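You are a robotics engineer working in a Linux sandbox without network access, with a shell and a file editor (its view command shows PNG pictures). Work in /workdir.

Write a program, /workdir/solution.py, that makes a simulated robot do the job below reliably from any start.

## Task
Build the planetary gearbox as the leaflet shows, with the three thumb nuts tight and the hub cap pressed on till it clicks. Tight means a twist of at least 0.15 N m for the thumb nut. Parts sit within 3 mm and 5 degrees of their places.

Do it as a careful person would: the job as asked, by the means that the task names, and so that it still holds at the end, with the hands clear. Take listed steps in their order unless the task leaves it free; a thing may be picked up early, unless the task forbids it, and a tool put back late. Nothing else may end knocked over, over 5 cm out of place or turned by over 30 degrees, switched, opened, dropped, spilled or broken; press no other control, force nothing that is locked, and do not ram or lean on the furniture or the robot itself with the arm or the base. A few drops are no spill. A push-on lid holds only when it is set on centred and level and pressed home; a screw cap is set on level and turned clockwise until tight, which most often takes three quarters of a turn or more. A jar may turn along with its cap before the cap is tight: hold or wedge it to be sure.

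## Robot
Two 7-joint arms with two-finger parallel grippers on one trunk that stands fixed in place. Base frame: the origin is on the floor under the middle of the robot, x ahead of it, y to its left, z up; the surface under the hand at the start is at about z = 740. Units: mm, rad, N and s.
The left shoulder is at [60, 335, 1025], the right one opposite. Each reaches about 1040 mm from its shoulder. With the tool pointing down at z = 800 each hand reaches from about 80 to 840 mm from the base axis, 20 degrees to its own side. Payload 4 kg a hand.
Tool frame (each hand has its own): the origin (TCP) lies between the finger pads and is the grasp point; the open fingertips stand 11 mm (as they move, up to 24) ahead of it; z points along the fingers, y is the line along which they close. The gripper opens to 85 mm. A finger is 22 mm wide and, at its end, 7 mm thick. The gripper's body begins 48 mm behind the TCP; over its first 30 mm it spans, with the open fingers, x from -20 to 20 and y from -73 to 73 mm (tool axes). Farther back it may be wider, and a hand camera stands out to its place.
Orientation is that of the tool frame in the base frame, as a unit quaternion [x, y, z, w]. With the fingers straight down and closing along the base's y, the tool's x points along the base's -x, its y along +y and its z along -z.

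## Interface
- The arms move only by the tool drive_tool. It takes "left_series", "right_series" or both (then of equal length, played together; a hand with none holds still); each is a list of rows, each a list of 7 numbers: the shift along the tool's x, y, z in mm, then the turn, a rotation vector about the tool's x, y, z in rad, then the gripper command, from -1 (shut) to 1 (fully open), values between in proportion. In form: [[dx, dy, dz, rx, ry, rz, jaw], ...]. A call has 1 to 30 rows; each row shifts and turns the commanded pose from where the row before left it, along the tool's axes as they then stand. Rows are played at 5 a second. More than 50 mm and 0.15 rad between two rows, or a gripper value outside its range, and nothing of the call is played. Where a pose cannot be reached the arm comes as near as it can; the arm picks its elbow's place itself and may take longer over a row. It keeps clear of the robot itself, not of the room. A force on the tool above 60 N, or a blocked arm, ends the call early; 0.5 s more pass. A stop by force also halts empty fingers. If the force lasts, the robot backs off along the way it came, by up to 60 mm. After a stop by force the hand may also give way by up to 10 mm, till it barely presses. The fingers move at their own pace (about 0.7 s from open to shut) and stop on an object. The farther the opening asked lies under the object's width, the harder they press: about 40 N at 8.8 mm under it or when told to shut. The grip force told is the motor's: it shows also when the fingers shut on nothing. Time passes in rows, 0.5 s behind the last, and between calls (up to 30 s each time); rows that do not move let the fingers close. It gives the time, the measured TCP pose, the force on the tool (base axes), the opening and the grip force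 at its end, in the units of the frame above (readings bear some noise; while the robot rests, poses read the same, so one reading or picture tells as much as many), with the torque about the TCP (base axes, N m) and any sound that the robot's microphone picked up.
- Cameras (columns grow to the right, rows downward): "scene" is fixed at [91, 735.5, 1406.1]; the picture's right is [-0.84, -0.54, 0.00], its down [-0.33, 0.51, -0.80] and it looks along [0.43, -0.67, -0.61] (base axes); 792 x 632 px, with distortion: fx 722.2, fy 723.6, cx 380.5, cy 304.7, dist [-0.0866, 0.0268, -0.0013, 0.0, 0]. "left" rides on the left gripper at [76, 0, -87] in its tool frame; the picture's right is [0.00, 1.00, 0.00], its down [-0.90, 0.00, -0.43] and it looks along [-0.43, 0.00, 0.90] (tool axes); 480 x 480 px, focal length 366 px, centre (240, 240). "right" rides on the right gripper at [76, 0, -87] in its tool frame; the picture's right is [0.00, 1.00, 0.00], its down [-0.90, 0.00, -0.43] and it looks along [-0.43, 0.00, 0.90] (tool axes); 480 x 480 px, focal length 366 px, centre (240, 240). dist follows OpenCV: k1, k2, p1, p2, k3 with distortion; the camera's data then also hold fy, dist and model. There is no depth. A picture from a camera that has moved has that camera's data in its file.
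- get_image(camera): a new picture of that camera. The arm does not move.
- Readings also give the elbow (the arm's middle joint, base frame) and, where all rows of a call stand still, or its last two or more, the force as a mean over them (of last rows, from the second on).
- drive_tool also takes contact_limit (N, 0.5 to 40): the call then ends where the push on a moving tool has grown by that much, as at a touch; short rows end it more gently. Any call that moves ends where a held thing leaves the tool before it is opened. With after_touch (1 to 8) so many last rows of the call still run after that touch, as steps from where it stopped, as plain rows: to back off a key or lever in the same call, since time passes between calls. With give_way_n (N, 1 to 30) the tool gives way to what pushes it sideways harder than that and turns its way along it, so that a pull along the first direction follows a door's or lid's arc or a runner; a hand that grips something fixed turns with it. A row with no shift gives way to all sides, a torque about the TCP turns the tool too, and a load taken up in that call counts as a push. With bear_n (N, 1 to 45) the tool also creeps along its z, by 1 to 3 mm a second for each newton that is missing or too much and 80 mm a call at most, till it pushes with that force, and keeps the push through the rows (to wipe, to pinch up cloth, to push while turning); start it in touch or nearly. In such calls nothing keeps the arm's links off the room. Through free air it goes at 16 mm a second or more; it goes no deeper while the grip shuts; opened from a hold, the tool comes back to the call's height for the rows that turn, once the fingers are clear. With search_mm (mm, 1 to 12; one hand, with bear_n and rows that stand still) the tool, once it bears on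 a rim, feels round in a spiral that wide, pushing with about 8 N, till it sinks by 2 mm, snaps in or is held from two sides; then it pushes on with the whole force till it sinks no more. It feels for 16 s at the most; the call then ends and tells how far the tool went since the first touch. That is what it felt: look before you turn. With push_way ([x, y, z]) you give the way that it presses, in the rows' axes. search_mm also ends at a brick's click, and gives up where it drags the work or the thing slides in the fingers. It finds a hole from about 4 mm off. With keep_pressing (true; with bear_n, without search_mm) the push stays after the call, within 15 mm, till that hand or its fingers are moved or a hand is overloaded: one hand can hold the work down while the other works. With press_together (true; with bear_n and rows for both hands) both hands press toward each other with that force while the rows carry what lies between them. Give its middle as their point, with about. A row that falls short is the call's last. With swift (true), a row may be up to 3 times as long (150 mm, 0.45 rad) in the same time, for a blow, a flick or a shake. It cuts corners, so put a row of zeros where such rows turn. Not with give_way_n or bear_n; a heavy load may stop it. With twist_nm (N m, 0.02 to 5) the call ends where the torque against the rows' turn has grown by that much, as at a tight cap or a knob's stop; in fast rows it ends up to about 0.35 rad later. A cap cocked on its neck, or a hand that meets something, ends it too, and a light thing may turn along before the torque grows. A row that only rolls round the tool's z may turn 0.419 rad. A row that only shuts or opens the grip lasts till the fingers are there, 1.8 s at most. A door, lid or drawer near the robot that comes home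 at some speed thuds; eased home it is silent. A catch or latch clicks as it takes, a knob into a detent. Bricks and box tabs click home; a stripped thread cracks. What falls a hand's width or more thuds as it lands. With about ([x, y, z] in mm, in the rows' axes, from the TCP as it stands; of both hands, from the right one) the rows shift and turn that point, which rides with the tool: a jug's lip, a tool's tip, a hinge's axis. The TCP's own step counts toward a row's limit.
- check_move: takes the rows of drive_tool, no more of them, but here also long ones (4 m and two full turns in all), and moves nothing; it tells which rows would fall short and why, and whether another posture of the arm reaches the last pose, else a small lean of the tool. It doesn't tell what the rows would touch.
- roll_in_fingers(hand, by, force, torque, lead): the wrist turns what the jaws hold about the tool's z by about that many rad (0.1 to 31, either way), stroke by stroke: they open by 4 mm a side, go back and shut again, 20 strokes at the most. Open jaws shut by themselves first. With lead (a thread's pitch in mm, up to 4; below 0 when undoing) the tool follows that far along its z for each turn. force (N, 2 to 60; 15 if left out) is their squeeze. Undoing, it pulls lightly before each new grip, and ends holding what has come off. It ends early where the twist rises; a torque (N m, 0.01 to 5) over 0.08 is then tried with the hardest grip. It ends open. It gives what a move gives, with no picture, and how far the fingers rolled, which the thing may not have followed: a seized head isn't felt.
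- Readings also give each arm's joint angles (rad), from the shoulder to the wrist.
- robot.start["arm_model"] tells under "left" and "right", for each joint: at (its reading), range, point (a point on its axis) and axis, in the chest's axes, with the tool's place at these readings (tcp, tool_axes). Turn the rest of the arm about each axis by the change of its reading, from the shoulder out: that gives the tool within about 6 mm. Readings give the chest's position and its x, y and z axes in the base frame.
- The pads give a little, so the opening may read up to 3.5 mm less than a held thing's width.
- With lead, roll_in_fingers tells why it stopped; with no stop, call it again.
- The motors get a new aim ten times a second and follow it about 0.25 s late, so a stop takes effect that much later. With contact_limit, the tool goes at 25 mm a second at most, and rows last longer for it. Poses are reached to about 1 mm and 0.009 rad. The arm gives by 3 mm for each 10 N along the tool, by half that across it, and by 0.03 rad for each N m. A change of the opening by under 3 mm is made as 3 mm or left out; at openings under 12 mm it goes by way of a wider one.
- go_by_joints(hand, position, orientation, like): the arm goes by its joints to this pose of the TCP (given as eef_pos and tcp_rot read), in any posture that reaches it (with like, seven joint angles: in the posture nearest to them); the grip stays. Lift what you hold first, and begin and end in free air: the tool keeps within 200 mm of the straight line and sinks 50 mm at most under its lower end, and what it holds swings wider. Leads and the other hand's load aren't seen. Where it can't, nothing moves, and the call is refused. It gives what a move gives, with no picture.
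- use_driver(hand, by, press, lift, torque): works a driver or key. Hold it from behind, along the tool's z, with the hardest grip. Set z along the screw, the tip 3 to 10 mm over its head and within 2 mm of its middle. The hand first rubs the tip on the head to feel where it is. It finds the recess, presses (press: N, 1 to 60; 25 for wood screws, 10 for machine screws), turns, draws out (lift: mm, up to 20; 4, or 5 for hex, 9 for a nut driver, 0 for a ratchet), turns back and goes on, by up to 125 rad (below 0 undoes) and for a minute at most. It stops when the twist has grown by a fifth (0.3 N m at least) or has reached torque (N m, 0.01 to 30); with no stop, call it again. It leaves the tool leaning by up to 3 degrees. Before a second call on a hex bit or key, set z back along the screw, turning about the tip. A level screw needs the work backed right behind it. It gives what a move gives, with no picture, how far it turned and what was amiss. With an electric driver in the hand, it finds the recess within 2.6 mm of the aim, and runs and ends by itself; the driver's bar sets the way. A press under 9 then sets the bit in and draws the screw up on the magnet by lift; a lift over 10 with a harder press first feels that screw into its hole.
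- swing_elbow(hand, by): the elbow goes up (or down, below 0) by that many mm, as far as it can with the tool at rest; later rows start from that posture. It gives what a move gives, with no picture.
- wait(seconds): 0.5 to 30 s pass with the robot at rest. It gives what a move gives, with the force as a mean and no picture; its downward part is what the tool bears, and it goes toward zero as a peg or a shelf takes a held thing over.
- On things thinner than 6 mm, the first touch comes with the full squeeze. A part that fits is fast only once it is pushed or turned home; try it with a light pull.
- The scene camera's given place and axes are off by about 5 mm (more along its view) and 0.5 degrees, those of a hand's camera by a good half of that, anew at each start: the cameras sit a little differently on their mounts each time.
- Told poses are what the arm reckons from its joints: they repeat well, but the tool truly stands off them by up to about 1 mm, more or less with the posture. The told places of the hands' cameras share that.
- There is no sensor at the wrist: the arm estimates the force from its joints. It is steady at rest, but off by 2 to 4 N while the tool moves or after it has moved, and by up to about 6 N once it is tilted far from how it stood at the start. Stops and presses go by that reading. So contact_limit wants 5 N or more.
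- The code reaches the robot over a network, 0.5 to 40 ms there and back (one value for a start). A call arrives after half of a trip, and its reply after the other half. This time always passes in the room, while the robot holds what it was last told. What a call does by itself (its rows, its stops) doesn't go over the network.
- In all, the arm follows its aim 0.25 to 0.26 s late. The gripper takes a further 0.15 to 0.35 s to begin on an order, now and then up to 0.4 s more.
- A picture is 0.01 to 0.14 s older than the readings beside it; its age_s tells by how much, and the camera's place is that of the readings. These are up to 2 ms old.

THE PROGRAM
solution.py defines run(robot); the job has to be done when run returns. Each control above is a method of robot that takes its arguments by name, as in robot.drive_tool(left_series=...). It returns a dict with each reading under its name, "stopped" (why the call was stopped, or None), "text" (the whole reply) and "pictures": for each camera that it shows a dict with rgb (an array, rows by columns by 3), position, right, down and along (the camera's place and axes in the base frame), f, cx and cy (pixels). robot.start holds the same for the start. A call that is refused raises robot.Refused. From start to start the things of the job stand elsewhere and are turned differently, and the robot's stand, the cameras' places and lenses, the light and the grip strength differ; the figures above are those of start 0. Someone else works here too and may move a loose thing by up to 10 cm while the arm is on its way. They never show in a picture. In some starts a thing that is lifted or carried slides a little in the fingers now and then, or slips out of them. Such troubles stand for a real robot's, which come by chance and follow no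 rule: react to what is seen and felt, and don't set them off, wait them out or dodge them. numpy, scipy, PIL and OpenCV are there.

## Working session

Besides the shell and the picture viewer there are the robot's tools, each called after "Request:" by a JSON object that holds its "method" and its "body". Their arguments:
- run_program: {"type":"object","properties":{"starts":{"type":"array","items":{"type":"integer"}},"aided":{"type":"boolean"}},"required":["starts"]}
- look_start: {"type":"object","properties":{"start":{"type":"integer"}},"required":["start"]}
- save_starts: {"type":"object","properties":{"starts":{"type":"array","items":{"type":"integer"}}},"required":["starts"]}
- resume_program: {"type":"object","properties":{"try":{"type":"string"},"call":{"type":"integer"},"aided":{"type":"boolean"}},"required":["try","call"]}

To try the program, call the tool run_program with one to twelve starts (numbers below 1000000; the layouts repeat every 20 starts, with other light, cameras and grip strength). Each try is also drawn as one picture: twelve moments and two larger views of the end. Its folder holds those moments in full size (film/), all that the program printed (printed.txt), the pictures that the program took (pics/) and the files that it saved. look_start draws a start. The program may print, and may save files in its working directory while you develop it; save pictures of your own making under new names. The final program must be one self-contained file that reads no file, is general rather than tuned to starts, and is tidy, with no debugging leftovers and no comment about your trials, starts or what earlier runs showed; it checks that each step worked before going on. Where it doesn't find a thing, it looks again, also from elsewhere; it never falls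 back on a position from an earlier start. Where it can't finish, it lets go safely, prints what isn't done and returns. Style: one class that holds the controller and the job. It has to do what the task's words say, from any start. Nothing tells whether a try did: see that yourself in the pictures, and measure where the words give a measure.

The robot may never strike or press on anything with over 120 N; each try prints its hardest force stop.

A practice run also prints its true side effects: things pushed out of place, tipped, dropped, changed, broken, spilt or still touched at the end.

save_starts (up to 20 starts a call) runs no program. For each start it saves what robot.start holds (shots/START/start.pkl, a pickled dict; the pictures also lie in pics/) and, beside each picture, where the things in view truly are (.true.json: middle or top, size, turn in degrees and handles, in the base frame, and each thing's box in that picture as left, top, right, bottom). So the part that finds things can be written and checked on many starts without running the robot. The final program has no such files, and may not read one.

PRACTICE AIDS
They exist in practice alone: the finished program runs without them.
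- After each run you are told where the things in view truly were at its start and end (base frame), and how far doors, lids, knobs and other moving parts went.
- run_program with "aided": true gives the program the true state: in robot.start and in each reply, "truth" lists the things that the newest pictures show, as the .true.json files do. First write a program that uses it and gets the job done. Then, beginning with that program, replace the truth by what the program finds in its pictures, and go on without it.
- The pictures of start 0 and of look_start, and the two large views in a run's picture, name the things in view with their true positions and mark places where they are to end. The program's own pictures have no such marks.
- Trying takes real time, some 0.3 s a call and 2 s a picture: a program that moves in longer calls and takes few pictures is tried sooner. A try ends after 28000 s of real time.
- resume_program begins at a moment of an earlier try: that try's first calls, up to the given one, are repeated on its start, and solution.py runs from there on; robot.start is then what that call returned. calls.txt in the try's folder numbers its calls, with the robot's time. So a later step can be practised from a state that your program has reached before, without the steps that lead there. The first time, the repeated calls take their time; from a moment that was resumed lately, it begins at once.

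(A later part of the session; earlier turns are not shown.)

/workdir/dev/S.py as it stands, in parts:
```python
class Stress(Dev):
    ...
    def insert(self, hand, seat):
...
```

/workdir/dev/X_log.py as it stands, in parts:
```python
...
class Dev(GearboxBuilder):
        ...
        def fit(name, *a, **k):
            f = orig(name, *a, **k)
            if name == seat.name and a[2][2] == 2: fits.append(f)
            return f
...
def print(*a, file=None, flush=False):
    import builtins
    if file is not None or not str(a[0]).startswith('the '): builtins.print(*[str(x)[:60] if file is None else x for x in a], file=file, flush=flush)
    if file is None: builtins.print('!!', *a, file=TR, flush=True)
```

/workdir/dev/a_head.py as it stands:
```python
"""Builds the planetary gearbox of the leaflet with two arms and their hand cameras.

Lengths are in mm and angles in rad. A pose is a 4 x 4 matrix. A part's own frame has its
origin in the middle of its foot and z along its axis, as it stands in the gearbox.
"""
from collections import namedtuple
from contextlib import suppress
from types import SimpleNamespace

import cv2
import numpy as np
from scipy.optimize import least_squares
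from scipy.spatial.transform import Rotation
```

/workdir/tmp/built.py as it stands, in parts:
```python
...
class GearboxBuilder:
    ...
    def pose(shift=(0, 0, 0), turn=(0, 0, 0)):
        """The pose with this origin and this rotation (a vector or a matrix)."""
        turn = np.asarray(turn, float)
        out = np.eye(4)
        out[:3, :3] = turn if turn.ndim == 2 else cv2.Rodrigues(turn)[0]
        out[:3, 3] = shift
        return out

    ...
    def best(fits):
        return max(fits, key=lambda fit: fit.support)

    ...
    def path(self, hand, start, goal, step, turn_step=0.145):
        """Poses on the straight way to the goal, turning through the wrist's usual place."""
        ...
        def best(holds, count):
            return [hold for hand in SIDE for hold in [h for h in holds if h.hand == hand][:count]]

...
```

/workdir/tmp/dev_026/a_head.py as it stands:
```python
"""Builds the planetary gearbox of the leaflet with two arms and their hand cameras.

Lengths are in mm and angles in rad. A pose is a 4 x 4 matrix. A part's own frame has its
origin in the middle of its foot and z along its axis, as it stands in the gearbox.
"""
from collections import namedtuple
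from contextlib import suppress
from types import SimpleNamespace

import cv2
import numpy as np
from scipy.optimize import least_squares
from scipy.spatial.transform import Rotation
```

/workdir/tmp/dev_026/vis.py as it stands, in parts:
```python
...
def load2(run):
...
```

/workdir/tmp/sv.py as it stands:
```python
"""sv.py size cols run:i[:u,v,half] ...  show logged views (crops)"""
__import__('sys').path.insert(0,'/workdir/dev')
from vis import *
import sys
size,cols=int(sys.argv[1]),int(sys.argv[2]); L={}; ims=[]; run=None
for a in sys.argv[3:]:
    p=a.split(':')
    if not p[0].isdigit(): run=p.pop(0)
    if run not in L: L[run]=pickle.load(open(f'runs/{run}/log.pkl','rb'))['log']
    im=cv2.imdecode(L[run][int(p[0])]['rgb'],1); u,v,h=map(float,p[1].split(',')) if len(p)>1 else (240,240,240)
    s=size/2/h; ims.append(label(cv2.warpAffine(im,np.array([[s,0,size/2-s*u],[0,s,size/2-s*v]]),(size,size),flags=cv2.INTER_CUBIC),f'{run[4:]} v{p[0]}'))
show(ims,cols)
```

Request:
{"method": "run_program", "body": {"starts": [2,5,7,11,14,15]}}

```text
start 2: the program ran to its end; ended at 527 s after 415 calls; force stops 0; side effects: none; picture: runs/027_start2/film.png
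truly, at the start (base frame, mm): gearbox plate middle [570.0, -104.0, 766.0], turned -93.0 degrees; ball bearing middle [405.0, 240.0, 758.0], turned -90.0 degrees; ball bearing middle [405.0, 180.0, 758.0], turned -90.0 degrees; ball bearing middle [405.0, 120.0, 758.0], turned -90.0 degrees; ball bearing middle [405.0, 60.0, 758.0], turned -90.0 degrees; planet gear middle [584.0, 231.0, 756.0], turned -68.0 degrees; gear spacer middle [624.0, 308.0, 749.0], turned -154.0 degrees; planet gear middle [475.0, 150.0, 756.0], turned -79.0 degrees; gear spacer middle [539.0, 109.0, 758.0], turned -115.0 degrees; planet gear middle [419.0, -52.0, 747.0], turned 137.0 degrees; gear spacer middle [572.0, 47.0, 758.0], turned -118.0 degrees; sun gear middle [532.0, 309.0, 752.0], turned 89.0 degrees; ring gear middle [529.0, -295.0, 756.0], turned 164.0 degrees; spider plate middle [599.0, -457.0, 758.0], turned -70.0 degrees; hand wheel middle [445.0, -543.0, 763.0], turned -170.0 degrees; thumb nut middle [371.0, -264.0, 756.0], turned -59.0 degrees
truly, at the end (base frame, mm): gearbox plate middle [571.0, -104.0, 766.0], turned -93.0 degrees; ball bearing middle [571.0, -104.0, 753.0], turned -62.0 degrees; ball bearing middle [607.0, -105.0, 753.0], turned 178.0 degrees; ball bearing middle [401.0, 125.0, 759.0], turned -93.0 degrees; ball bearing middle [554.0, -72.0, 753.0], turned -164.0 degrees; planet gear middle [584.0, 231.0, 756.0], turned -68.0 degrees; gear spacer middle [624.0, 308.0, 749.0], turned -154.0 degrees; planet gear middle [474.0, 150.0, 756.0], turned -79.0 degrees; gear spacer middle [538.0, 109.0, 758.0], turned -115.0 degrees; planet gear middle [419.0, -52.0, 747.0], turned 137.0 degrees; gear spacer middle [571.0, 47.0, 758.0], turned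 -118.0 degrees; sun gear middle [532.0, 309.0, 752.0], turned 89.0 degrees; ring gear middle [529.0, -295.0, 756.0], turned 164.0 degrees; spider plate middle [599.0, -457.0, 758.0], turned -70.0 degrees; hand wheel middle [445.0, -543.0, 763.0], turned -170.0 degrees; thumb nut middle [371.0, -264.0, 756.0], turned -59.0 degrees
no bearing was found
Not done: a bearing is not fitted; a sun is not fitted; a pl

start 5: the program ran to its end; ended at 893 s after 586 calls; force stops 0; side effects: none; picture: runs/027_start5/film.png
truly, at the start (base frame, mm): gearbox plate middle [561.0, -62.0, 766.0], turned 89.0 degrees; ball bearing middle [355.0, 290.0, 758.0], turned -90.0 degrees; ball bearing middle [355.0, 230.0, 758.0], turned -90.0 degrees; ball bearing middle [355.0, 170.0, 758.0], turned -90.0 degrees; ball bearing middle [355.0, 110.0, 758.0], turned -90.0 degrees; planet gear middle [446.0, 216.0, 756.0], turned 159.0 degrees; gear spacer middle [519.0, 265.0, 758.0], turned 77.0 degrees; planet gear middle [524.0, 71.0, 756.0], turned -168.0 degrees; gear spacer middle [495.0, 210.0, 758.0], turned -90.0 degrees; planet gear middle [395.0, -69.0, 747.0], turned 41.0 degrees; gear spacer middle [587.0, 68.0, 758.0], turned -156.0 degrees; sun gear middle [555.0, 317.0, 761.0], turned 95.0 degrees; ring gear middle [465.0, -234.0, 756.0], turned -6.0 degrees; spider plate middle [549.0, -407.0, 758.0], turned -70.0 degrees; hand wheel middle [343.0, -473.0, 763.0], turned 98.0 degrees; thumb nut middle [306.0, -196.0, 750.0], turned 171.0 degrees
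truly, at the end (base frame, mm): gearbox plate middle [562.0, -63.0, 766.0], turned 89.0 degrees; ball bearing middle [580.0, -32.0, 753.0], turned -141.0 degrees; ball bearing middle [579.0, -94.0, 753.0], turned -76.0 degrees; planet gear middle [580.0, -32.0, 757.0], turned 60.0 degrees; gear spacer middle [519.0, 265.0, 758.0], turned 77.0 degrees; planet gear middle [526.0, -62.0, 757.0], turned -83.0 degrees; gear spacer middle [526.0, -62.0, 766.0], turned 5.0 degrees; planet gear middle [579.0, -94.0, 757.0], turned 62.0 degrees; gear spacer middle [600.0, -60.0, 755.0], turned 55.0 degrees; sun gear middle [562.0, -62.0, 762.0], turned 101.0 degrees; ring gear middle [562.0, -64.0, 757.0], turned 16.0 degrees; spider plate middle [549.0, -408.0, 758.0], turned -70.0 degrees; hand wheel middle [343.0, -473.0, 763.0], turned 98.0 degrees; thumb nut middle [307.0, -196.0, 750.0], turned 171.0 degrees; thumb nut middle [351.0, -290.0, 756.0], turned -90.0 degrees; thumb nut middle [350.0, -350.0, 756.0], turned -90.0 degrees
a spacer could not be fitted
Not done: a spacer is not fitted; a spacer is not fitted; a

start 7: the program ran to its end; ended at 1175 s after 794 calls; force stops 0; side effects: none; picture: runs/027_start7/film.png
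truly, at the start (base frame, mm): gearbox plate middle [486.0, 84.0, 766.0], turned -92.0 degrees; ball bearing middle [305.0, 440.0, 758.0], turned -90.0 degrees; ball bearing middle [305.0, 380.0, 758.0], turned -90.0 degrees; ball bearing middle [305.0, 320.0, 758.0], turned -90.0 degrees; ball bearing middle [305.0, 260.0, 758.0], turned -90.0 degrees; planet gear middle [278.0, 515.0, 747.0], turned 60.0 degrees; gear spacer middle [466.0, 508.0, 749.0], turned -134.0 degrees; planet gear middle [463.0, 224.0, 756.0], turned -1.0 degrees; gear spacer middle [271.0, 342.0, 758.0], turned -148.0 degrees; planet gear middle [328.0, 168.0, 747.0], turned 136.0 degrees; gear spacer middle [479.0, 351.0, 758.0], turned 92.0 degrees; sun gear middle [549.0, 507.0, 752.0], turned 34.0 degrees; ring gear middle [463.0, -90.0, 756.0], turned 83.0 degrees; spider plate middle [502.0, -256.0, 758.0], turned -71.0 degrees; hand wheel middle [391.0, -220.0, 772.0], turned 22.0 degrees; thumb nut middle [326.0, -86.0, 756.0], turned -50.0 degrees
truly, at the end (base frame, mm): gearbox plate middle [486.0, 84.0, 766.0], turned -92.0 degrees; planet gear middle [467.0, 54.0, 757.0], turned -13.0 degrees; gear spacer middle [467.0, 53.0, 766.0], turned -164.0 degrees; planet gear middle [469.0, 116.0, 757.0], turned 15.0 degrees; gear spacer middle [522.0, 83.0, 766.0], turned -154.0 degrees; planet gear middle [522.0, 84.0, 757.0], turned -136.0 degrees; gear spacer middle [469.0, 116.0, 766.0], turned 21.0 degrees; sun gear middle [485.0, 85.0, 762.0], turned 26.0 degrees; ring gear middle [486.0, 84.0, 757.0], turned 69.0 degrees; spider plate middle [520.0, -17.0, 753.0], turned -125.0 degrees; hand wheel middle [391.0, -220.0, 772.0], turned 22.0 degrees; thumb nut middle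 [326.0, -86.0, 756.0], turned -50.0 degrees; thumb nut middle [278.0, -133.0, 756.0], turned -170.0 degrees; thumb nut middle [284.0, -177.0, 756.0], turned 29.0 degrees; hub cap middle [234.0, -316.0, 748.0], turned -10.0 degrees; parts board middle [415.0, -177.0, 756.0], turned -91.0 degrees
no spider was found
Not done: a spider is not fitted; a nut is not fitted; a nut

start 11: the program ran to its end; ended at 913 s after 634 calls; force stops 0; side effects: none; picture: runs/027_start11/film.png
truly, at the start (base frame, mm): gearbox plate middle [593.0, -49.0, 766.0], turned -18.0 degrees; ball bearing middle [455.0, 290.0, 758.0], turned -90.0 degrees; ball bearing middle [455.0, 230.0, 758.0], turned -90.0 degrees; ball bearing middle [455.0, 170.0, 758.0], turned -90.0 degrees; ball bearing middle [455.0, 110.0, 758.0], turned -90.0 degrees; planet gear middle [515.0, 331.0, 756.0], turned -4.0 degrees; gear spacer middle [661.0, 287.0, 758.0], turned 84.0 degrees; planet gear middle [508.0, 192.0, 756.0], turned -14.0 degrees; gear spacer middle [712.0, 79.0, 749.0], turned -124.0 degrees; planet gear middle [525.0, 95.0, 756.0], turned 44.0 degrees; gear spacer middle [618.0, 162.0, 758.0], turned 163.0 degrees; sun gear middle [594.0, 345.0, 758.0], turned 147.0 degrees; ring gear middle [597.0, -271.0, 756.0], turned -92.0 degrees; spider plate middle [671.0, -412.0, 758.0], turned -76.0 degrees; hand wheel middle [500.0, -450.0, 772.0], turned 173.0 degrees; thumb nut middle [481.0, -190.0, 756.0], turned -41.0 degrees
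truly, at the end (base frame, mm): gearbox plate middle [593.0, -49.0, 766.0], turned -18.0 degrees; planet gear middle [558.0, -56.0, 757.0], turned -84.0 degrees; gear spacer middle [558.0, -57.0, 766.0], turned -43.0 degrees; planet gear middle [604.0, -15.0, 757.0], turned 6.0 degrees; gear spacer middle [604.0, -15.0, 766.0], turned -108.0 degrees; planet gear middle [618.0, -75.0, 757.0], turned 98.0 degrees; gear spacer middle [617.0, -75.0, 766.0], turned -158.0 degrees; sun gear middle [593.0, -49.0, 762.0], turned 154.0 degrees; ring gear middle [594.0, -48.0, 757.0], turned -14.0 degrees; spider plate middle [629.0, -67.0, 784.0], turned 126.0 degrees; hand wheel middle [500.0, -450.0, 772.0], turned 173.0 degrees; thumb nut middle [481.0, -190.0, 756.0], turned -41.0 degrees; thumb nut middle [486.0, -274.0, 756.0], turned -96.0 degrees; thumb nut middle [480.0, -334.0, 756.0], turned -96.0 degrees; hub cap middle [380.0, -469.0, 748.0], turned 175.0 degrees; parts board middle [591.0, -326.0, 756.0], turned -96.0 degrees
no spider was found
Not done: a spider is not fitted; a nut is not fitted; a nut

start 14: the program ran to its end; ended at 1329 s after 878 calls; force stops 0; side effects: none; picture: runs/027_start14/film.png
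truly, at the start (base frame, mm): gearbox plate middle [505.0, 85.0, 766.0], turned -90.0 degrees; ball bearing middle [355.0, 440.0, 758.0], turned -90.0 degrees; ball bearing middle [355.0, 380.0, 758.0], turned -90.0 degrees; ball bearing middle [355.0, 320.0, 758.0], turned -90.0 degrees; ball bearing middle [355.0, 260.0, 758.0], turned -90.0 degrees; planet gear middle [631.0, 451.0, 747.0], turned -59.0 degrees; gear spacer middle [570.0, 428.0, 758.0], turned -152.0 degrees; planet gear middle [444.0, 335.0, 756.0], turned 169.0 degrees; gear spacer middle [496.0, 336.0, 758.0], turned 68.0 degrees; planet gear middle [425.0, 202.0, 752.0], turned -122.0 degrees; gear spacer middle [495.0, 280.0, 758.0], turned -90.0 degrees; sun gear middle [613.0, 375.0, 759.0], turned 165.0 degrees; ring gear middle [514.0, -84.0, 756.0], turned -100.0 degrees; spider plate middle [548.0, -257.0, 758.0], turned -70.0 degrees; hand wheel middle [424.0, -342.0, 763.0], turned -109.0 degrees; thumb nut middle [294.0, -62.0, 747.0], turned -161.0 degrees
truly, at the end (base frame, mm): gearbox plate middle [500.0, 86.0, 766.0], turned -90.0 degrees; planet gear middle [482.0, 55.0, 757.0], turned -114.0 degrees; gear spacer middle [482.0, 55.0, 766.0], turned 78.0 degrees; planet gear middle [536.0, 86.0, 757.0], turned 5.0 degrees; gear spacer middle [536.0, 87.0, 766.0], turned -105.0 degrees; planet gear middle [482.0, 117.0, 757.0], turned -61.0 degrees; gear spacer middle [482.0, 118.0, 766.0], turned 51.0 degrees; sun gear middle [499.0, 86.0, 762.0], turned 132.0 degrees; ring gear middle [501.0, 86.0, 757.0], turned -144.0 degrees; spider plate middle [509.0, 86.0, 779.0], turned -90.0 degrees; hand wheel middle [424.0, -342.0, 763.0], turned -109.0 degrees; thumb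 nut middle [536.0, 86.0, 790.0], turned 66.0 degrees; thumb nut middle [359.0, -37.0, 751.0], turned 138.0 degrees; thumb nut middle [460.0, 91.0, 761.0], turned 37.0 degrees; hub cap middle [360.0, -302.0, 756.0], turned -104.0 degrees; parts board middle [459.0, 350.0, 750.0], turned -90.0 degrees
a nut could not be fitted
Not done: a nut is not fitted; a nut is not fitted; a wheel

start 15: the program ran to its end; ended at 600 s after 387 calls; force stops 0; side effects: none; picture: runs/027_start15/film.png
truly, at the start (base frame, mm): gearbox plate middle [564.0, -9.0, 766.0], turned -94.0 degrees; ball bearing middle [405.0, 340.0, 758.0], turned -90.0 degrees; ball bearing middle [405.0, 280.0, 758.0], turned -90.0 degrees; ball bearing middle [405.0, 220.0, 758.0], turned -90.0 degrees; ball bearing middle [405.0, 160.0, 758.0], turned -90.0 degrees; planet gear middle [593.0, 305.0, 756.0], turned -123.0 degrees; gear spacer middle [659.0, 393.0, 749.0], turned -1.0 degrees; planet gear middle [580.0, 126.0, 756.0], turned -99.0 degrees; gear spacer middle [543.0, 230.0, 758.0], turned -115.0 degrees; planet gear middle [450.0, 131.0, 756.0], turned -176.0 degrees; gear spacer middle [372.0, 198.0, 758.0], turned 116.0 degrees; sun gear middle [603.0, 384.0, 761.0], turned -124.0 degrees; ring gear middle [528.0, -191.0, 756.0], turned -109.0 degrees; spider plate middle [599.0, -357.0, 758.0], turned -70.0 degrees; hand wheel middle [335.0, -414.0, 763.0], turned -74.0 degrees; thumb nut middle [355.0, -151.0, 750.0], turned 71.0 degrees
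truly, at the end (base frame, mm): gearbox plate middle [564.0, -10.0, 766.0], turned -93.0 degrees; ball bearing middle [548.0, 22.0, 753.0], turned 101.0 degrees; ball bearing middle [545.0, -41.0, 753.0], turned 10.0 degrees; ball bearing middle [565.0, -11.0, 753.0], turned -37.0 degrees; ball bearing middle [601.0, -13.0, 753.0], turned 66.0 degrees; planet gear middle [580.0, 127.0, 756.0], turned -99.0 degrees; gear spacer middle [543.0, 231.0, 758.0], turned -116.0 degrees; planet gear middle [450.0, 132.0, 756.0], turned -176.0 degrees; gear spacer middle [372.0, 199.0, 758.0], turned 116.0 degrees; sun gear middle [393.0, 15.0, 760.0], turned 2.0 degrees; ring gear middle [528.0, -191.0, 756.0], turned -109.0 degrees; spider plate middle [599.0, -357.0, 758.0], turned -70.0 degrees; hand wheel middle [335.0, -414.0, 763.0], turned -74.0 degrees; thumb nut middle [355.0, -151.0, 750.0], turned 71.0 degrees; thumb nut middle [400.0, -240.0, 756.0], turned -90.0 degrees; thumb nut middle [400.0, -300.0, 756.0], turned -90.0 degrees
no sun was found
Not done: a sun is not fitted; a planet is not fitted; a pla
```

```bash
cd /workdir; for s in 2 15 5; do echo "## $s"; grep -E 'DROP|fallen|pick.*False|SHIFT|!!|short|STUCK|SEATED|#[0-9]|cwd' runs/027_start$s/trace.txt | grep -v "not in the fingers\|fallen.*None 0s" | cut -c1-125; done
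```

```text
## 2
cwd /workdir/runs/027_start2 23094
  review v26 SEATED [-0.01  0.02  0.37] tilt 0.6 s0.81 []
  pick v31 False w 34.9 grip 0.0
  fallen v33 None 4s
  pick v36 False w 35.3 grip 0.2
  fallen v38 None 4s
  pick v41 False w 35.3 grip 0.1
  fallen v43 None 4s
  pick v46 False w 35.3 grip 0.0
  fallen v48 None 4s
  pick v51 False w 34.9 grip 0.0
  fallen v53 None 5s
    #158 t217 drive_tool {} pos[405.6 121.1 795.4] F[ 0.  -1.1 -1. ] w9.4 stop=stopped in row 2 (right hand): the held thing 
  fallen v58 None 5s
  review v66 SEATED [-0.11  0.11 -0.07] tilt 0.2 s0.58 []
  DROP bearing [-77.66 -54.56  64.47]
  fallen v73 None 2s
  pick v85 False w 35.6 grip 0.1
  fallen v87 None 1s
  DROP bearing [-74.23 -69.01  64.11]
  fallen v93 [-65.71 -63.61  10.15] tilt 20 s0.57 7s
  plan right SHIFT cost 9.6/2.4 open 35 turn [-19.  -9.  43.] in tool [ 4.    0.   25.62] to [ 430. -140.  740.] r[  0.   0. 
  pick v94 False w 35.3 grip 0.2
  fallen v97 [-68.57 -65.39   9.18] tilt 0 s0.47 4s
  review v101 SEATED [-0.   -0.    0.57] tilt 0.5 s0.57 []
!! no bearing was found
!! Not done: a bearing is not fitted; a sun is not fitted; a planet is not fitted; a planet is not fitted; a planet is not fi
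## 15
cwd /workdir/runs/027_start15 17034
  review v26 SEATED [0.02 0.22 0.14] tilt 0.5 s0.74 []
  DROP bearing [-46.77 -17.08  63.87]
  fallen v34 [-47.43 -12.48   8.97] tilt 0 s0.66 6s
  review v38 SEATED [-0.02  0.22  0.13] tilt 0.6 s0.70 []
  DROP bearing [-36.76 -26.57  64.36]
  fallen v46 [ -8.47 -33.22   8.61] tilt 0 s0.70 4s
  DROP bearing [ -2.26 -42.3   64.11]
  fallen v50 [ -6.34 -38.38   8.65] tilt 0 s0.73 5s
  review v54 SEATED [ 0.37 -0.1   1.53] tilt 0.5 s0.74 []
  DROP bearing [ -2.48 -42.21  64.89]
  fallen v62 [  0.97 -41.66   8.4 ] tilt 0 s0.75 6s
  pick v63 False w 29.2 grip 0.0
  fallen v66 [  1.08 -41.71   8.68] tilt 0 s0.76 8s
  DROP bearing [ -4.92 -58.88  65.  ]
  fallen v70 [ -0.41 -29.12   8.49] tilt 0 s0.73 6s
  plan right SHIFT cost 19.4/12.2 open 35 turn [  0.  -0. -71.] in tool [ 7.   -0.   25.62] to [390. -40. 740.] r[ 0.  0. 90.
  pick v71 False w 34.8 grip 0.0
  fallen v74 [ -0.16 -28.97   8.51] tilt 0 s0.73 7s
  review v78 SEATED [ 0.35 -0.01  1.37] tilt 0.2 s0.61 []
  DROP sun [-46.69  -2.73  63.95]
  fallen v86 [-31.42  17.66  31.3 ] tilt 132 s0.48 20s
  plan left SHIFT cost 22.7/1.2 open 33 turn [-18.   3. -15.] in tool [22.81  0.   13.27] to [390.     7.5  760.69] r[-80.9  
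  fallen v89 None 2s
!! no sun was found
!! Not done: a sun is not fitted; a planet is not fitted; a planet is not fitted; a planet is not fitted; a ring is not fitte
## 5
cwd /workdir/runs/027_start5 24950
  review v26 SEATED [ 0.1  -0.22 -0.18] tilt 0.2 s0.56 []
  review v34 SEATED [-0.11  0.01  0.48] tilt 0.4 s0.54 []
  review v42 SEATED [-0.01 -0.11 -0.64] tilt 0.3 s0.55 []
  review v52 SEATED [-0.07 -0.23  0.31] tilt 0.2 s0.46 []
  review v60 SEATED [ 0.19 -0.57 -0.43] tilt 0.4 s0.45 [1]
  review v68 SEATED [-0.01  0.09 -0.01] tilt 0.2 s0.46 [0, 14]
  review v76 SEATED [-0.01  0.11 -0.1 ] tilt 0.4 s0.53 [29, 14, 15]
  review v84 SEATED [ 0.03 -0.24  0.62] tilt 0.1 s0.47 [29, 14, 15, 15]
  DROP ring [-10.82   0.69  63.5 ]
  fallen v92 [-8.63  1.33 17.14] tilt 7 s0.52 12s
  plan right SHIFT cost 9.6/0.4 open 27 turn [ 5. -6. 48.] in tool [ 9.  57.8 27.2] to [ 590. -580.  740.] r[  -0.   -0. -120
  fallen v95 None 5s
  DROP ring [-67.2  -10.36  63.23]
  fallen v101 None 14s
  plan right SHIFT cost 7.3/0.3 open 27 turn [16.  1.  4.] in tool [  9.  -57.8  26.2] to [370. -80. 740.] r[0. 0. 0.] turn [
  fallen v112 None 4s
  review v118 SEATED [-0.25 -0.81  0.24] tilt 0.4 s0.55 [16, 1, 27, 27]
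  review v126 SEATED [-0.13 -0.13 -0.51] tilt 1.1 s0.52 [16, 0, 27, 27]
  DROP spacer [ 15.68 -29.29  64.1 ]
  fallen v134 [ 13.94 -34.17  14.28] tilt 84 s0.47 7s
  plan left SHIFT cost 59.0/36.9 open 27 turn [ -9. -23.  52.] in tool [-15.8    0.    21.33] to [692.33 168.69 746.85] r[ 84
  pick v135 False w 27.2 grip 0.0
  fallen v138 [ 12.06 -32.58  14.39] tilt 87 s0.49 4s
  plan right SHIFT cost 70.6/63.0 open 21 turn [  12.   53. -104.] in tool [-5.99 -0.   31.86] to [ 650. -240.  740.] r[ 0.  
  pick v139 False w 20.9 grip 0.0
  fallen v142 [ 12.03 -33.05  13.86] tilt 84 s0.47 7s
  plan right SHIFT cost 59.5/51.6 open 27 turn [46.  6. 60.] in tool [ 0.14  0.   31.78] to [ 690. -460.  740.] r[  0.   0. -
  pick v143 False w 26.8 grip 0.0
  fallen v146 [ 11.71 -33.14  13.65] tilt 83 s0.47 6s
  plan right SHIFT cost 63.8/55.9 open 21 turn [50. -7. 66.] in tool [ 1.14  0.   32.78] to [ 690. -440.  740.] r[  -0.   -0.
  pick v147 False w 21.6 grip 0.1
  fallen v150 [  9.79 -30.68  15.12] tilt 89 s0.48 8s
  plan right SHIFT cost 64.8/43.1 open 21 turn [-13. -30.  51.] in tool [13.22  0.   20.54] to [ 650.   -211.    746.85] r[  
  pick v151 False w 20.9 grip 0.0
  fallen v154 [  9.94 -30.9   14.67] tilt 88 s0.48 7s
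  plan right SHIFT cost 71.4/49.9 open 21 turn [-7. 10. 55.] in tool [11.   0.  22.2] to [ 650.   -211.    746.85] r[ 87.8  2
  pick v155 False w 21.2 grip 0.2
  fallen v158 [  9.85 -31.15  13.87] tilt 87 s0.48 7s
  plan right SHIFT cost 66.4/58.8 open 27 turn [ -10.   36. -119.] in tool [-7.55 -0.   29.1 ] to [ 650. -220.  740.] r[0. 0.
  pick v159 False w 27.5 grip 0.0
  fallen v162 [  9.7  -30.64  15.01] tilt 88 s0.49 8s
  plan right SHIFT cost 73.4/51.7 open 27 turn [  -6.   -5. -124.] in tool [-11.    0.   19.2] to [ 652.33 -228.69  746.85] r
  pick v163 False w 26.8 grip 0.0
  fallen v166 [  9.7  -30.59  15.21] tilt 88 s0.49 7s
  plan left SHIFT cost 72.1/50.0 open 21 turn [-19. -21.  53.] in tool [-15.22  -0.    19.54] to [670.   129.   746.85] r[ 80
  pick v167 False w 20.9 grip 0.0
  fallen v170 [  7.92 -30.95  14.68] tilt 89 s0.50 4s
!! a spacer could not be fitted
!! Not done: a spacer is not fitted; a spacer is not fitted; a spider is not fitted; a nut is not fitted; a nut is not fitted
```

```bash
cd /workdir; cat tmp/calls.py; sed -n 12,50p runs/027_start2/trace.txt | grep -v "review\|fallen" | cut -c1-150; python3 tmp/calls.py 027_start2 v31 5;  python3 tmp/sv.py 400 4 027_start2:29 027_start2:30 027_start2:31 027_start2:56 027_start2:59 027_start2:61 027_start2:85 027_start2:94
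```

```text
"""calls.py run vIndex n  |  calls.py run #call n"""
import sys,pickle,numpy as np
np.set_printoptions(suppress=True,linewidth=200,precision=2)
d=pickle.load(open(f'/workdir/runs/{sys.argv[1]}/log.pkl','rb'))
a=sys.argv[2]; c=int(a[1:]) if a[0]=='#' else d['log'][int(a)]['call']
for n,name,kw,o in d['calls']:
    if c<=n<=c+int(sys.argv[3]):
        h=kw.get('hand') or ('left' if 'left_series' in kw else 'right')
        if name=='check_move': print(n,name,o['text'][:200]); continue
        r=np.array(kw.get(h+'_series',[[0]*7]))
        print(n,h[0],name[:5],len(r),r[:,:6].sum(0).round(1),f'j{(r[-1,6]+1)*42.5:.0f}',{k:v for k,v in kw.items() if 'series' not in k and k in('contact_limit','bear_n')},'t',o['t'],o[h+'_eef_pos'],'F',o[h+'_force'],'w',o[h+'_width'],o[h+'_grasp_force'],(o['stopped'] or '')[:90], o.get('heard') or '', o[h+'_elbow'] if len(sys.argv)>4 else '', o[h+'_joint angles'] if len(sys.argv)>4 else '')
  lower gap 1.2 [ 0.13 -0.21] [0.63 0.17] turn [-0.  0. 27.]
  held v25 shift [-0.01 -0.01  0.04] turn [0.  0.1 1.1] s0.84 
== 1 call 73 t95 real 86
bearing
  inspect v30 [404. 121. 756.] [405.97 119.9  756.36] tilt 0 s0.80
  plan right seats cost 1.5/1.3 open 35 turn [ 0.  0. -3.] in tool [ 0.    0.   25.62] 
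  pick v31 False w 34.9 grip 0.0
  plate v33 [ 1.52 -0.41  0.31] [-0.02  0.04 -0.36] True
  inspect v35 [406. 120. 760.] [405.57 120.25 756.05] tilt 0 s0.78
  plan right seats cost 1.6/1.3 open 35 turn [ 0.  0. 27.] in tool [ 0.    0.   25.62] 
  pick v36 False w 35.3 grip 0.2
  plate v37 [-1.48  0.47 -0.07] [-0.01 -0.06  0.36] True
  inspect v40 [406. 120. 760.] [405.66 120.29 755.43] tilt 0 s0.84
  plan right seats cost 1.6/1.3 open 35 turn [  0.   0. -32.] in tool [ 0.    0.   25.62] 
  pick v41 False w 35.3 grip 0.1
  plate v43 [1.64 0.38 0.33] [ 0.01  0.04 -0.29] True
  inspect v45 [406. 120. 759.] [405.52 120.09 756.3 ] tilt 0 s0.82
  plan right seats cost 1.7/1.4 open 35 turn [ 0.  0. 59.] in tool [-0.    0.   25.62] 
  pick v46 False w 35.3 grip 0.0
  plate v47 [-1.51 -0.58 -0.39] [-0.01 -0.03  0.31] True
  plate v48 [1.35 0.29 0.32] [ 0.01  0.05 -0.3 ] True
  inspect v50 [406. 120. 760.] [405.19 119.96 757.9 ] tilt 0 s0.77
  plan right seats cost 1.7/1.5 open 35 turn [ 0.  0. 87.] in tool [-0.    0.   25.62] 
  pick v51 False w 34.9 grip 0.0
  plate v52 [-1.57  0.05 -0.16] [-0.01 -0.02  0.35] True
  plate v53 [1.57 0.03 0.16] [ 0.    0.03 -0.38] True
  inspect v55 [405. 120. 761.] [405.37 119.77 756.23] tilt 0 s0.70
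  plan right seats cost 1.8/1.4 open 35 turn [  0.   0. -58.] in tool [ 0.    0.   25.62] Traceback (most recent call last):
  File "/workdir/tmp/calls.py", line 5, in <module>
    a=sys.argv[2]; c=int(a[1:]) if a[0]=='#' else d['log'][int(a)]['call']
                                                           ~~~^^^
ValueError: invalid literal for int() with base 10: 'v31'
```

```bash
cd /workdir; python3 tmp/calls.py 027_start2 31 4; python3 tmp/calls.py 027_start2 56 4;  python3 tmp/calls.py 027_start2 85 3; python3 tmp/calls.py 027_start15 63 4
```

```text
86 r drive 9 [-203.9  212.4  -26.6   -0.     0.     0. ] j85 {} t 112.9 [606.7, -96.5, 844.2] F [0.1, -1.2, -0.7] w 85.3 0.1    
88 r drive 9 [-301.  -198.6 -155.4    0.     0.    -0.1] j85 {} t 116.1 [399.9, -390.1, 999.7] F [0.4, -0.8, 0.5] w 85.3 0.1    
89 l drive 13 [494.4  46.3 120.5   0.    0.   -0.9] j85 {} t 120.0 [563.9, -97.6, 880.7] F [-1.7, -0.2, -1.5] w 85.3 0.1    
156 r drive 7 [ 0.2 -1.2 36.  -0.  -0.  -0. ] j35 {'contact_limit': 9.0} t 214.9 [405.2, 121.3, 783.4] F [0.5, -1.4, 0.3] w 35.6 0.1    
157 r drive 1 [0. 0. 0. 0. 0. 0.] j10 {} t 216.0 [405.3, 121.3, 783.6] F [0.5, -1.5, 0.4] w 22.0 45.2    
158 r drive 3 [ -0.   0. -24.   0.   0.   0.] j10 {} t 216.7 [405.6, 121.1, 795.4] F [0.0, -1.1, -1.0] w 9.4 0.1 stopped in row 2 (right hand): the held thing left the tool; the commanded pose is now the   
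159 r drive 1 [0. 0. 0. 0. 0. 0.] j17 {} t 217.8 [405.6, 121.1, 795.2] F [0.1, -1.1, -1.0] w 17.3 0.1    
242 r drive 4 [-62.2  53.5 -42.5   0.   -0.    0. ] j85 {} t 320.8 [553.6, -61.1, 844.1] F [0.9, 1.1, 1.2] w 85.3 0.2    
244 r drive 7 [-50.9   2.  -35.6  -0.    0.   -0.8] j85 {} t 322.8 [576.3, -107.6, 879.7] F [0.5, 0.4, 0.2] w 85.3 0.0    
203 r drive 3 [-23.4  19.  -34.5   0.    0.    0. ] j85 {} t 262.2 [543.8, -29.5, 844.8] F [-0.5, 0.0, 0.0] w 85.1 0.0    
205 r drive 10 [-353.6 -159.  -155.4    0.     0.     0.1] j85 {} t 265.7 [401.2, -390.3, 998.6] F [1.0, 1.2, -0.1] w 85.1 0.0    
206 l drive 11 [410.3  11.  120.    0.   -0.   -0.9] j85 {} t 269.4 [557.6, -3.8, 879.5] F [-0.9, 1.5, -1.8] w 84.7 0.0    
```

View /workdir/tmp/a.png

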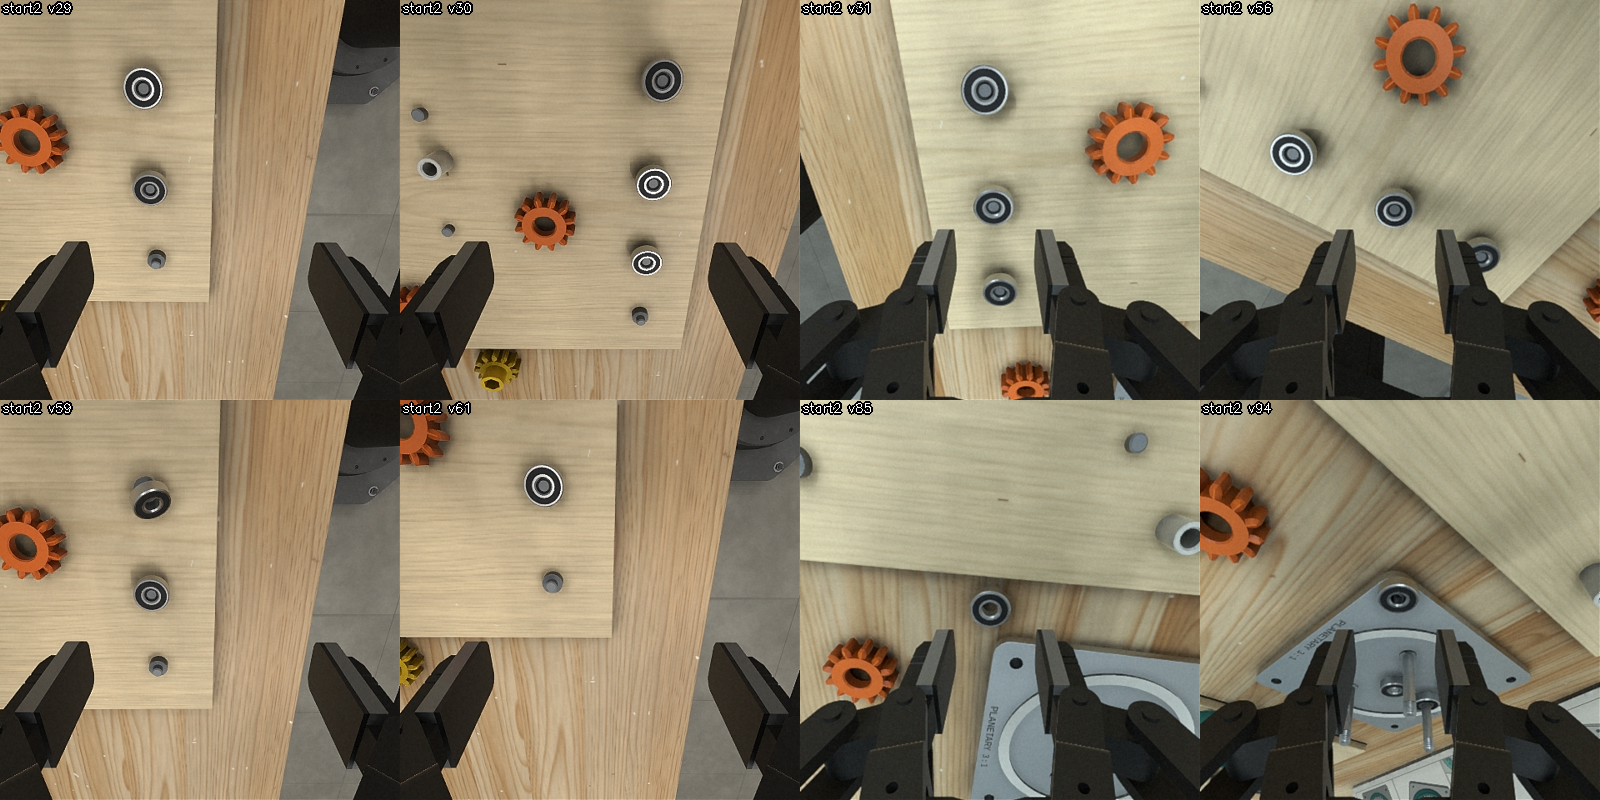

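```bash
cd /workdir; cat > tmp/t36.py <<'E'
# last look of pick, offline
import sys; sys.path.insert(0,'dev')
from vis import *
import re,time
for run in sys.argv[1:]:
    g,L=load2(run); name=None; part=None
    for l in open(f'runs/{run}/trace.txt'):
        if re.fullmatch(r'[a-z]+\n',l): name=l.strip()
        m=re.match(r'  inspect v(\d+) \[(.*?)\] \[(.*?)\] tilt (\d+) s(\S+)',l)
        if m: part=(int(m[1]),np.array([float(x) for x in m[3].split()]),int(m[4]),float(m[5]))
        if re.match(r'  fallen v\d+ \[',l): part=None
        m=re.match(r'  pick v(\d+) (\w+)',l)
        if m and part and part[2]==0 and name in('bearing','spacer','cap'):
            v=L[int(m[1])]
            if 'pick' not in v.tag: continue
            P=g.pose(part[1])
            a=g.fit(name,P,[v],(1,1,.2,.005,.005,.03),(3,2,1.5,1))
            b=g.best(g.fit(name,g.pose((x,y,0))@P,[v],(1,1,.2,.005,.005,.03),(3,2,1.5,1)) for x in(-1.5,0,1.5) for y in (-1.5,0,1.5))
            if m[2]=='False' or b.support>1.1*a.support or a.support<.75*part[3]: print(run,name,m[1],m[2],v.hand,L[part[0]].hand,part[3],f'{a.support:.2f}',(a.pose-P)[:3,3],f'{b.support:.2f}',(b.pose-P)[:3,3])
E
python3 tmp/t36.py 027_start{2,5,7,11,14,15} 026_start{1,4,6,9,10,17}
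```

```text
027_start2 bearing 31 False right left 0.8 0.41 [-0.53  0.61 -0.03] 0.64 [-1.75  1.86 -0.03]
027_start2 bearing 36 False right left 0.78 0.40 [-0.73  0.39 -0.04] 0.63 [-1.53  0.96 -0.04]
027_start2 bearing 41 False right left 0.84 0.37 [-0.57  0.23 -0.01] 0.55 [-1.52  1.13  0.01]
027_start2 bearing 46 False right left 0.82 0.36 [-0.91  0.47 -0.05] 0.51 [-2.11  0.85 -0.02]
027_start2 bearing 51 False right left 0.77 0.32 [-1.06  0.37 -0.03] 0.47 [-2.3   0.7  -0.03]
027_start2 bearing 85 False right left 0.83 0.41 [-0.47  0.38 -0.01] 0.66 [-1.99  0.81  0.  ]
027_start7 bearing 41 False left left 0.7 0.76 [-0.18  0.26  0.  ] 0.76 [-0.18  0.26  0.  ]
027_start11 bearing 31 True left left 0.76 0.53 [-0.25  0.06  0.01] 0.53 [-0.25  0.06  0.01]
027_start15 bearing 23 True left left 0.82 0.54 [-0.32 -0.13  0.01] 0.54 [-0.32 -0.13  0.01]
026_start1 bearing 27 True left left 0.78 0.55 [-0.13 -0.06  0.01] 0.55 [-0.13 -0.06  0.01]
026_start4 bearing 21 True right right 0.71 0.51 [-0.38 -0.11 -0.  ] 0.52 [-0.73 -0.02  0.01]
026_start4 bearing 33 False left left 0.78 0.50 [-0.46  0.07 -0.01] 0.50 [-0.46  0.07 -0.01]
026_start6 spacer 80 True left right 0.67 0.49 [-0.78 -1.11 -0.04] 0.49 [-0.84 -1.11 -0.04]
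026_start9 bearing 27 True left left 0.8 0.55 [-0.33 -0.32 -0.02] 0.55 [-0.34 -0.45  0.  ]
```

```bash
cd /workdir; for s in 7 11 14; do echo "## $s"; grep -E 'DROP|fallen|pick.*False|SHIFT|!!|short|STUCK|SEATED|#[0-9]' runs/027_start$s/trace.txt | grep -v "not in the fingers\|fallen.*None 0s" | sed 's/ in tool.*//; s/SEATED.*/SEATED/' | cut -c1-100 | awk '/SEATED/{printf "+"; next}{print}'; done; tail -22 runs/027_start15/trace.txt | head -8 | cut -c1-150;  python3 tmp/sv.py 400 4 027_start15:90 91 027_start5:133 134 027_start2:72 73 027_start5:100 101
```

```text
## 7
  plan left SHIFT cost 10.1/2.5 open 35 turn [12.  4. 40.]
  fallen v25 None 4s
+  plan left SHIFT cost 10.7/2.6 open 35 turn [  8.  11. 106.]
  fallen v38 None 2s
  pick v41 False w 34.8 grip 0.0
  fallen v43 None 1s
  plan left SHIFT cost 10.9/2.7 open 35 turn [10.  9. 84.]
  fallen v50 None 2s
+    #196 t256 drive_tool {} pos[347.5 357.  830.1] F[-0.7 -1.9 -1.3] w9.3 stop=stopped in row 5 (lef
  fallen v63 None 2s
+++++  plan left SHIFT cost 9.9/1.3 open 53.2 turn [23.  9. 45.]
  fallen v116 None 2s
+  DROP ring [49.11 11.76 65.11]
  fallen v130 None 10s
  plan left SHIFT cost 9.1/0.9 open 27 turn [ 21. -13.  30.]
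  fallen v146 None 2s
+  plan left SHIFT cost 8.8/0.9 open 27 turn [22. 12. 58.]
  fallen v159 None 2s
+  DROP spacer [-93.13  -9.48  65.08]
  fallen v172 None 1s
  plan left SHIFT cost 16.4/8.1 open 21 turn [ 35. -24. -53.]
  fallen v177 None 2s
++  DROP spider [54.98  6.46 63.64]
  fallen v199 None 22s
!! no spider was found
!! Not done: a spider is not fitted; a nut is not fitted; a nut is not fitted; a nut is not fitted; 
## 11
++++  plan left SHIFT cost 8.4/0.9 open 33 turn [-9. -1. -5.]
  fallen v60 None 2s
+++++  DROP spacer [32.09 79.49 64.04]
  fallen v107 [29.59 75.86  6.8 ] tilt 0 s0.72 7s
+  DROP spacer [-33.25  -8.18  63.78]
  fallen v119 [-33.46  12.06   8.61] tilt 0 s0.66 5s
  plan right SHIFT cost 15.2/8.0 open 21 turn [-34.  -5.  16.]
  pick v120 False w 20.8 grip 0.1
  fallen v123 [-33.38  12.08   8.58] tilt 0 s0.66 7s
  plan left SHIFT cost 15.8/8.0 open 21 turn [-34.  -5.  16.]
  fallen v126 None 2s
++  DROP spider [  3.06 -26.27  65.16]
  fallen v150 [  3.25 -26.38  30.64] tilt 13 s0.54 23s
  plan right SHIFT cost 14.0/4.4 open 76.5 turn [ 14.   1. -47.]
  fallen v153 None 4s
  DROP spider [48.34 -6.26 64.11]
  fallen v159 None 22s
!! no spider was found
!! Not done: a spider is not fitted; a nut is not fitted; a nut is not fitted; a nut is not fitted; 
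## 14
++++  plan left SHIFT cost 7.9/1.0 open 33 turn [  9.  22. -16.]
  fallen v63 None 2s
++  plan left SHIFT cost 8.2/0.6 open 53.2 turn [16. -2. 14.]
  fallen v84 None 3s
++  DROP ring [25.82 19.7  63.6 ]
  fallen v107 [29.89 15.07 15.97] tilt 9 s0.60 8s
  plan left SHIFT cost 10.0/0.6 open 27 turn [ 9. -0.  3.]
  fallen v110 None 2s
+  DROP spacer [-65.41  27.39  64.51]
  fallen v124 [-96.81  45.91  -0.02] tilt 0 s0.78 4s
+  DROP spacer [-47.21 -27.48  63.73]
  fallen v136 [-46.71 -25.67  23.13] tilt 0 s0.70 4s
  DROP spacer [-95.68 -47.31  63.92]
  fallen v140 [-113.    -57.44    5.99] tilt 89 s0.67 4s
  plan right SHIFT cost 19.5/11.1 open 27 turn [46.  9. 34.]
  fallen v143 None 4s
+  DROP spacer [ 11.4  -13.97  63.5 ]
  fallen v157 [ 16.23 -15.08  23.11] tilt 0 s0.69 5s
  plan left SHIFT cost 10.8/3.4 open 27 turn [  0.   0. -15.]
  fallen v160 None 2s
  DROP spacer [ 9.48 49.43 64.57]
  fallen v166 [12.63 47.76 23.24] tilt 0 s0.79 4s
++++  plan right SHIFT cost 8.4/0.4 open 38 turn [ -6.   4. -16.]
  fallen v205 None 4s
  DROP nut [-22.01 -48.58  64.23]
  fallen v211 [-14.22 -41.58  20.09] tilt 91 s0.58 7s
  plan left SHIFT cost 80.2/73.0 open 38 turn [40.  4. 23.]
  pick v211 False w 38.4 grip 0.7
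  fallen v214 [-14.33 -41.42  19.49] tilt 90 s0.58 7s
  plan left SHIFT cost 80.9/73.7 open 38 turn [ 44. -29.  33.]
  pick v215 False w 40.0 grip 0.9
  fallen v218 [-11.73 -43.25  20.84] tilt 91 s0.61 7s
  plan right SHIFT cost 79.7/57.7 open 32 turn [-16. -26.  31.]
  pick v219 False w 32.0 grip 0.1
  fallen v222 [-11.74 -43.14  20.59] tilt 91 s0.61 10s
  plan right SHIFT cost 81.7/73.6 open 38 turn [48. 10. 36.]
  pick v222 False w 38.7 grip 1.1
  fallen v225 [-12.03 -43.01  20.4 ] tilt 91 s0.57 10s
  plan right SHIFT cost 82.4/74.3 open 38 turn [40. 32. 25.]
  pick v225 False w 36.8 grip 0.0
  fallen v228 [-11.67 -43.22  19.53] tilt 90 s0.55 9s
  plan left SHIFT cost 81.0/73.8 open 38 turn [27. 25. 30.]
  pick v229 False w 38.4 grip 0.0
  fallen v232 [-11.96 -43.1   19.73] tilt 91 s0.62 7s
  plan left SHIFT cost 82.6/61.6 open 32 turn [-15. -29.  30.]
  pick v233 False w 31.7 grip 0.1
  fallen v236 [-11.71 -43.35  20.06] tilt 91 s0.59 7s
  plan right SHIFT cost 82.5/74.5 open 38 turn [   4.   74. -117.]
  pick v236 False w 39.0 grip 2.9
  fallen v239 [-11.14 -44.19  19.76] tilt 91 s0.59 9s
!! a nut could not be fitted
!! Not done: a nut is not fitted; a nut is not fitted; a wheel is not fitted; a cap is not fitted
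  review v84 ABSENT [-0.27  0.31  6.73] tilt 0.8 s0.14 []
  fallen v86 [-31.42  17.66  31.3 ] tilt 132 s0.48 20s
  plan left SHIFT cost 22.7/1.2 open 33 turn [-18.   3. -15.] in tool [22.81  0.   13.27] to [390.     7.5  760.69] r[-80.9  46.7  46.7] turn [24. -0.
  pick v87 True w 20.0 grip 38.6
  review v88 ABSENT [-0.44 -0.36 11.13] tilt 1.2 s0.11 []
  fallen v89 None 2s
  inspect v91 [390.  20. 761.] None
  survey left v95 34
```

View /workdir/tmp/a.png

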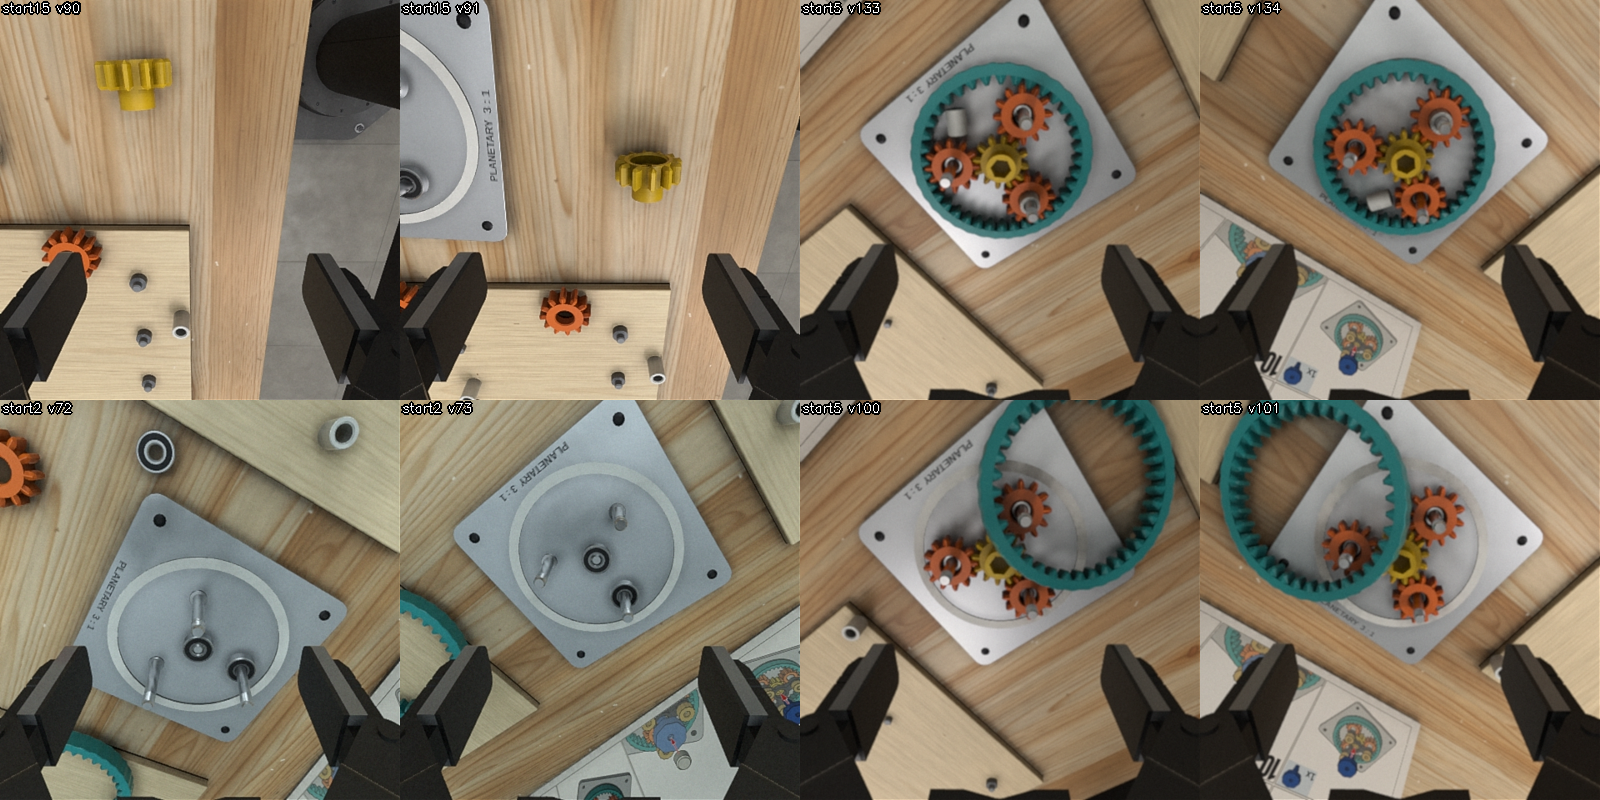

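```bash
cd /workdir; sed -i 's/^show(ims,cols)/show(ims,cols,os.environ.get("O","tmp\/a.png"))/' tmp/sv.py; O=tmp/b.png python3 tmp/sv.py 400 4 027_start7:198 199 027_start11:158 159 027_start14:210 211 027_start7:129 130
```

```text
(no output)
```

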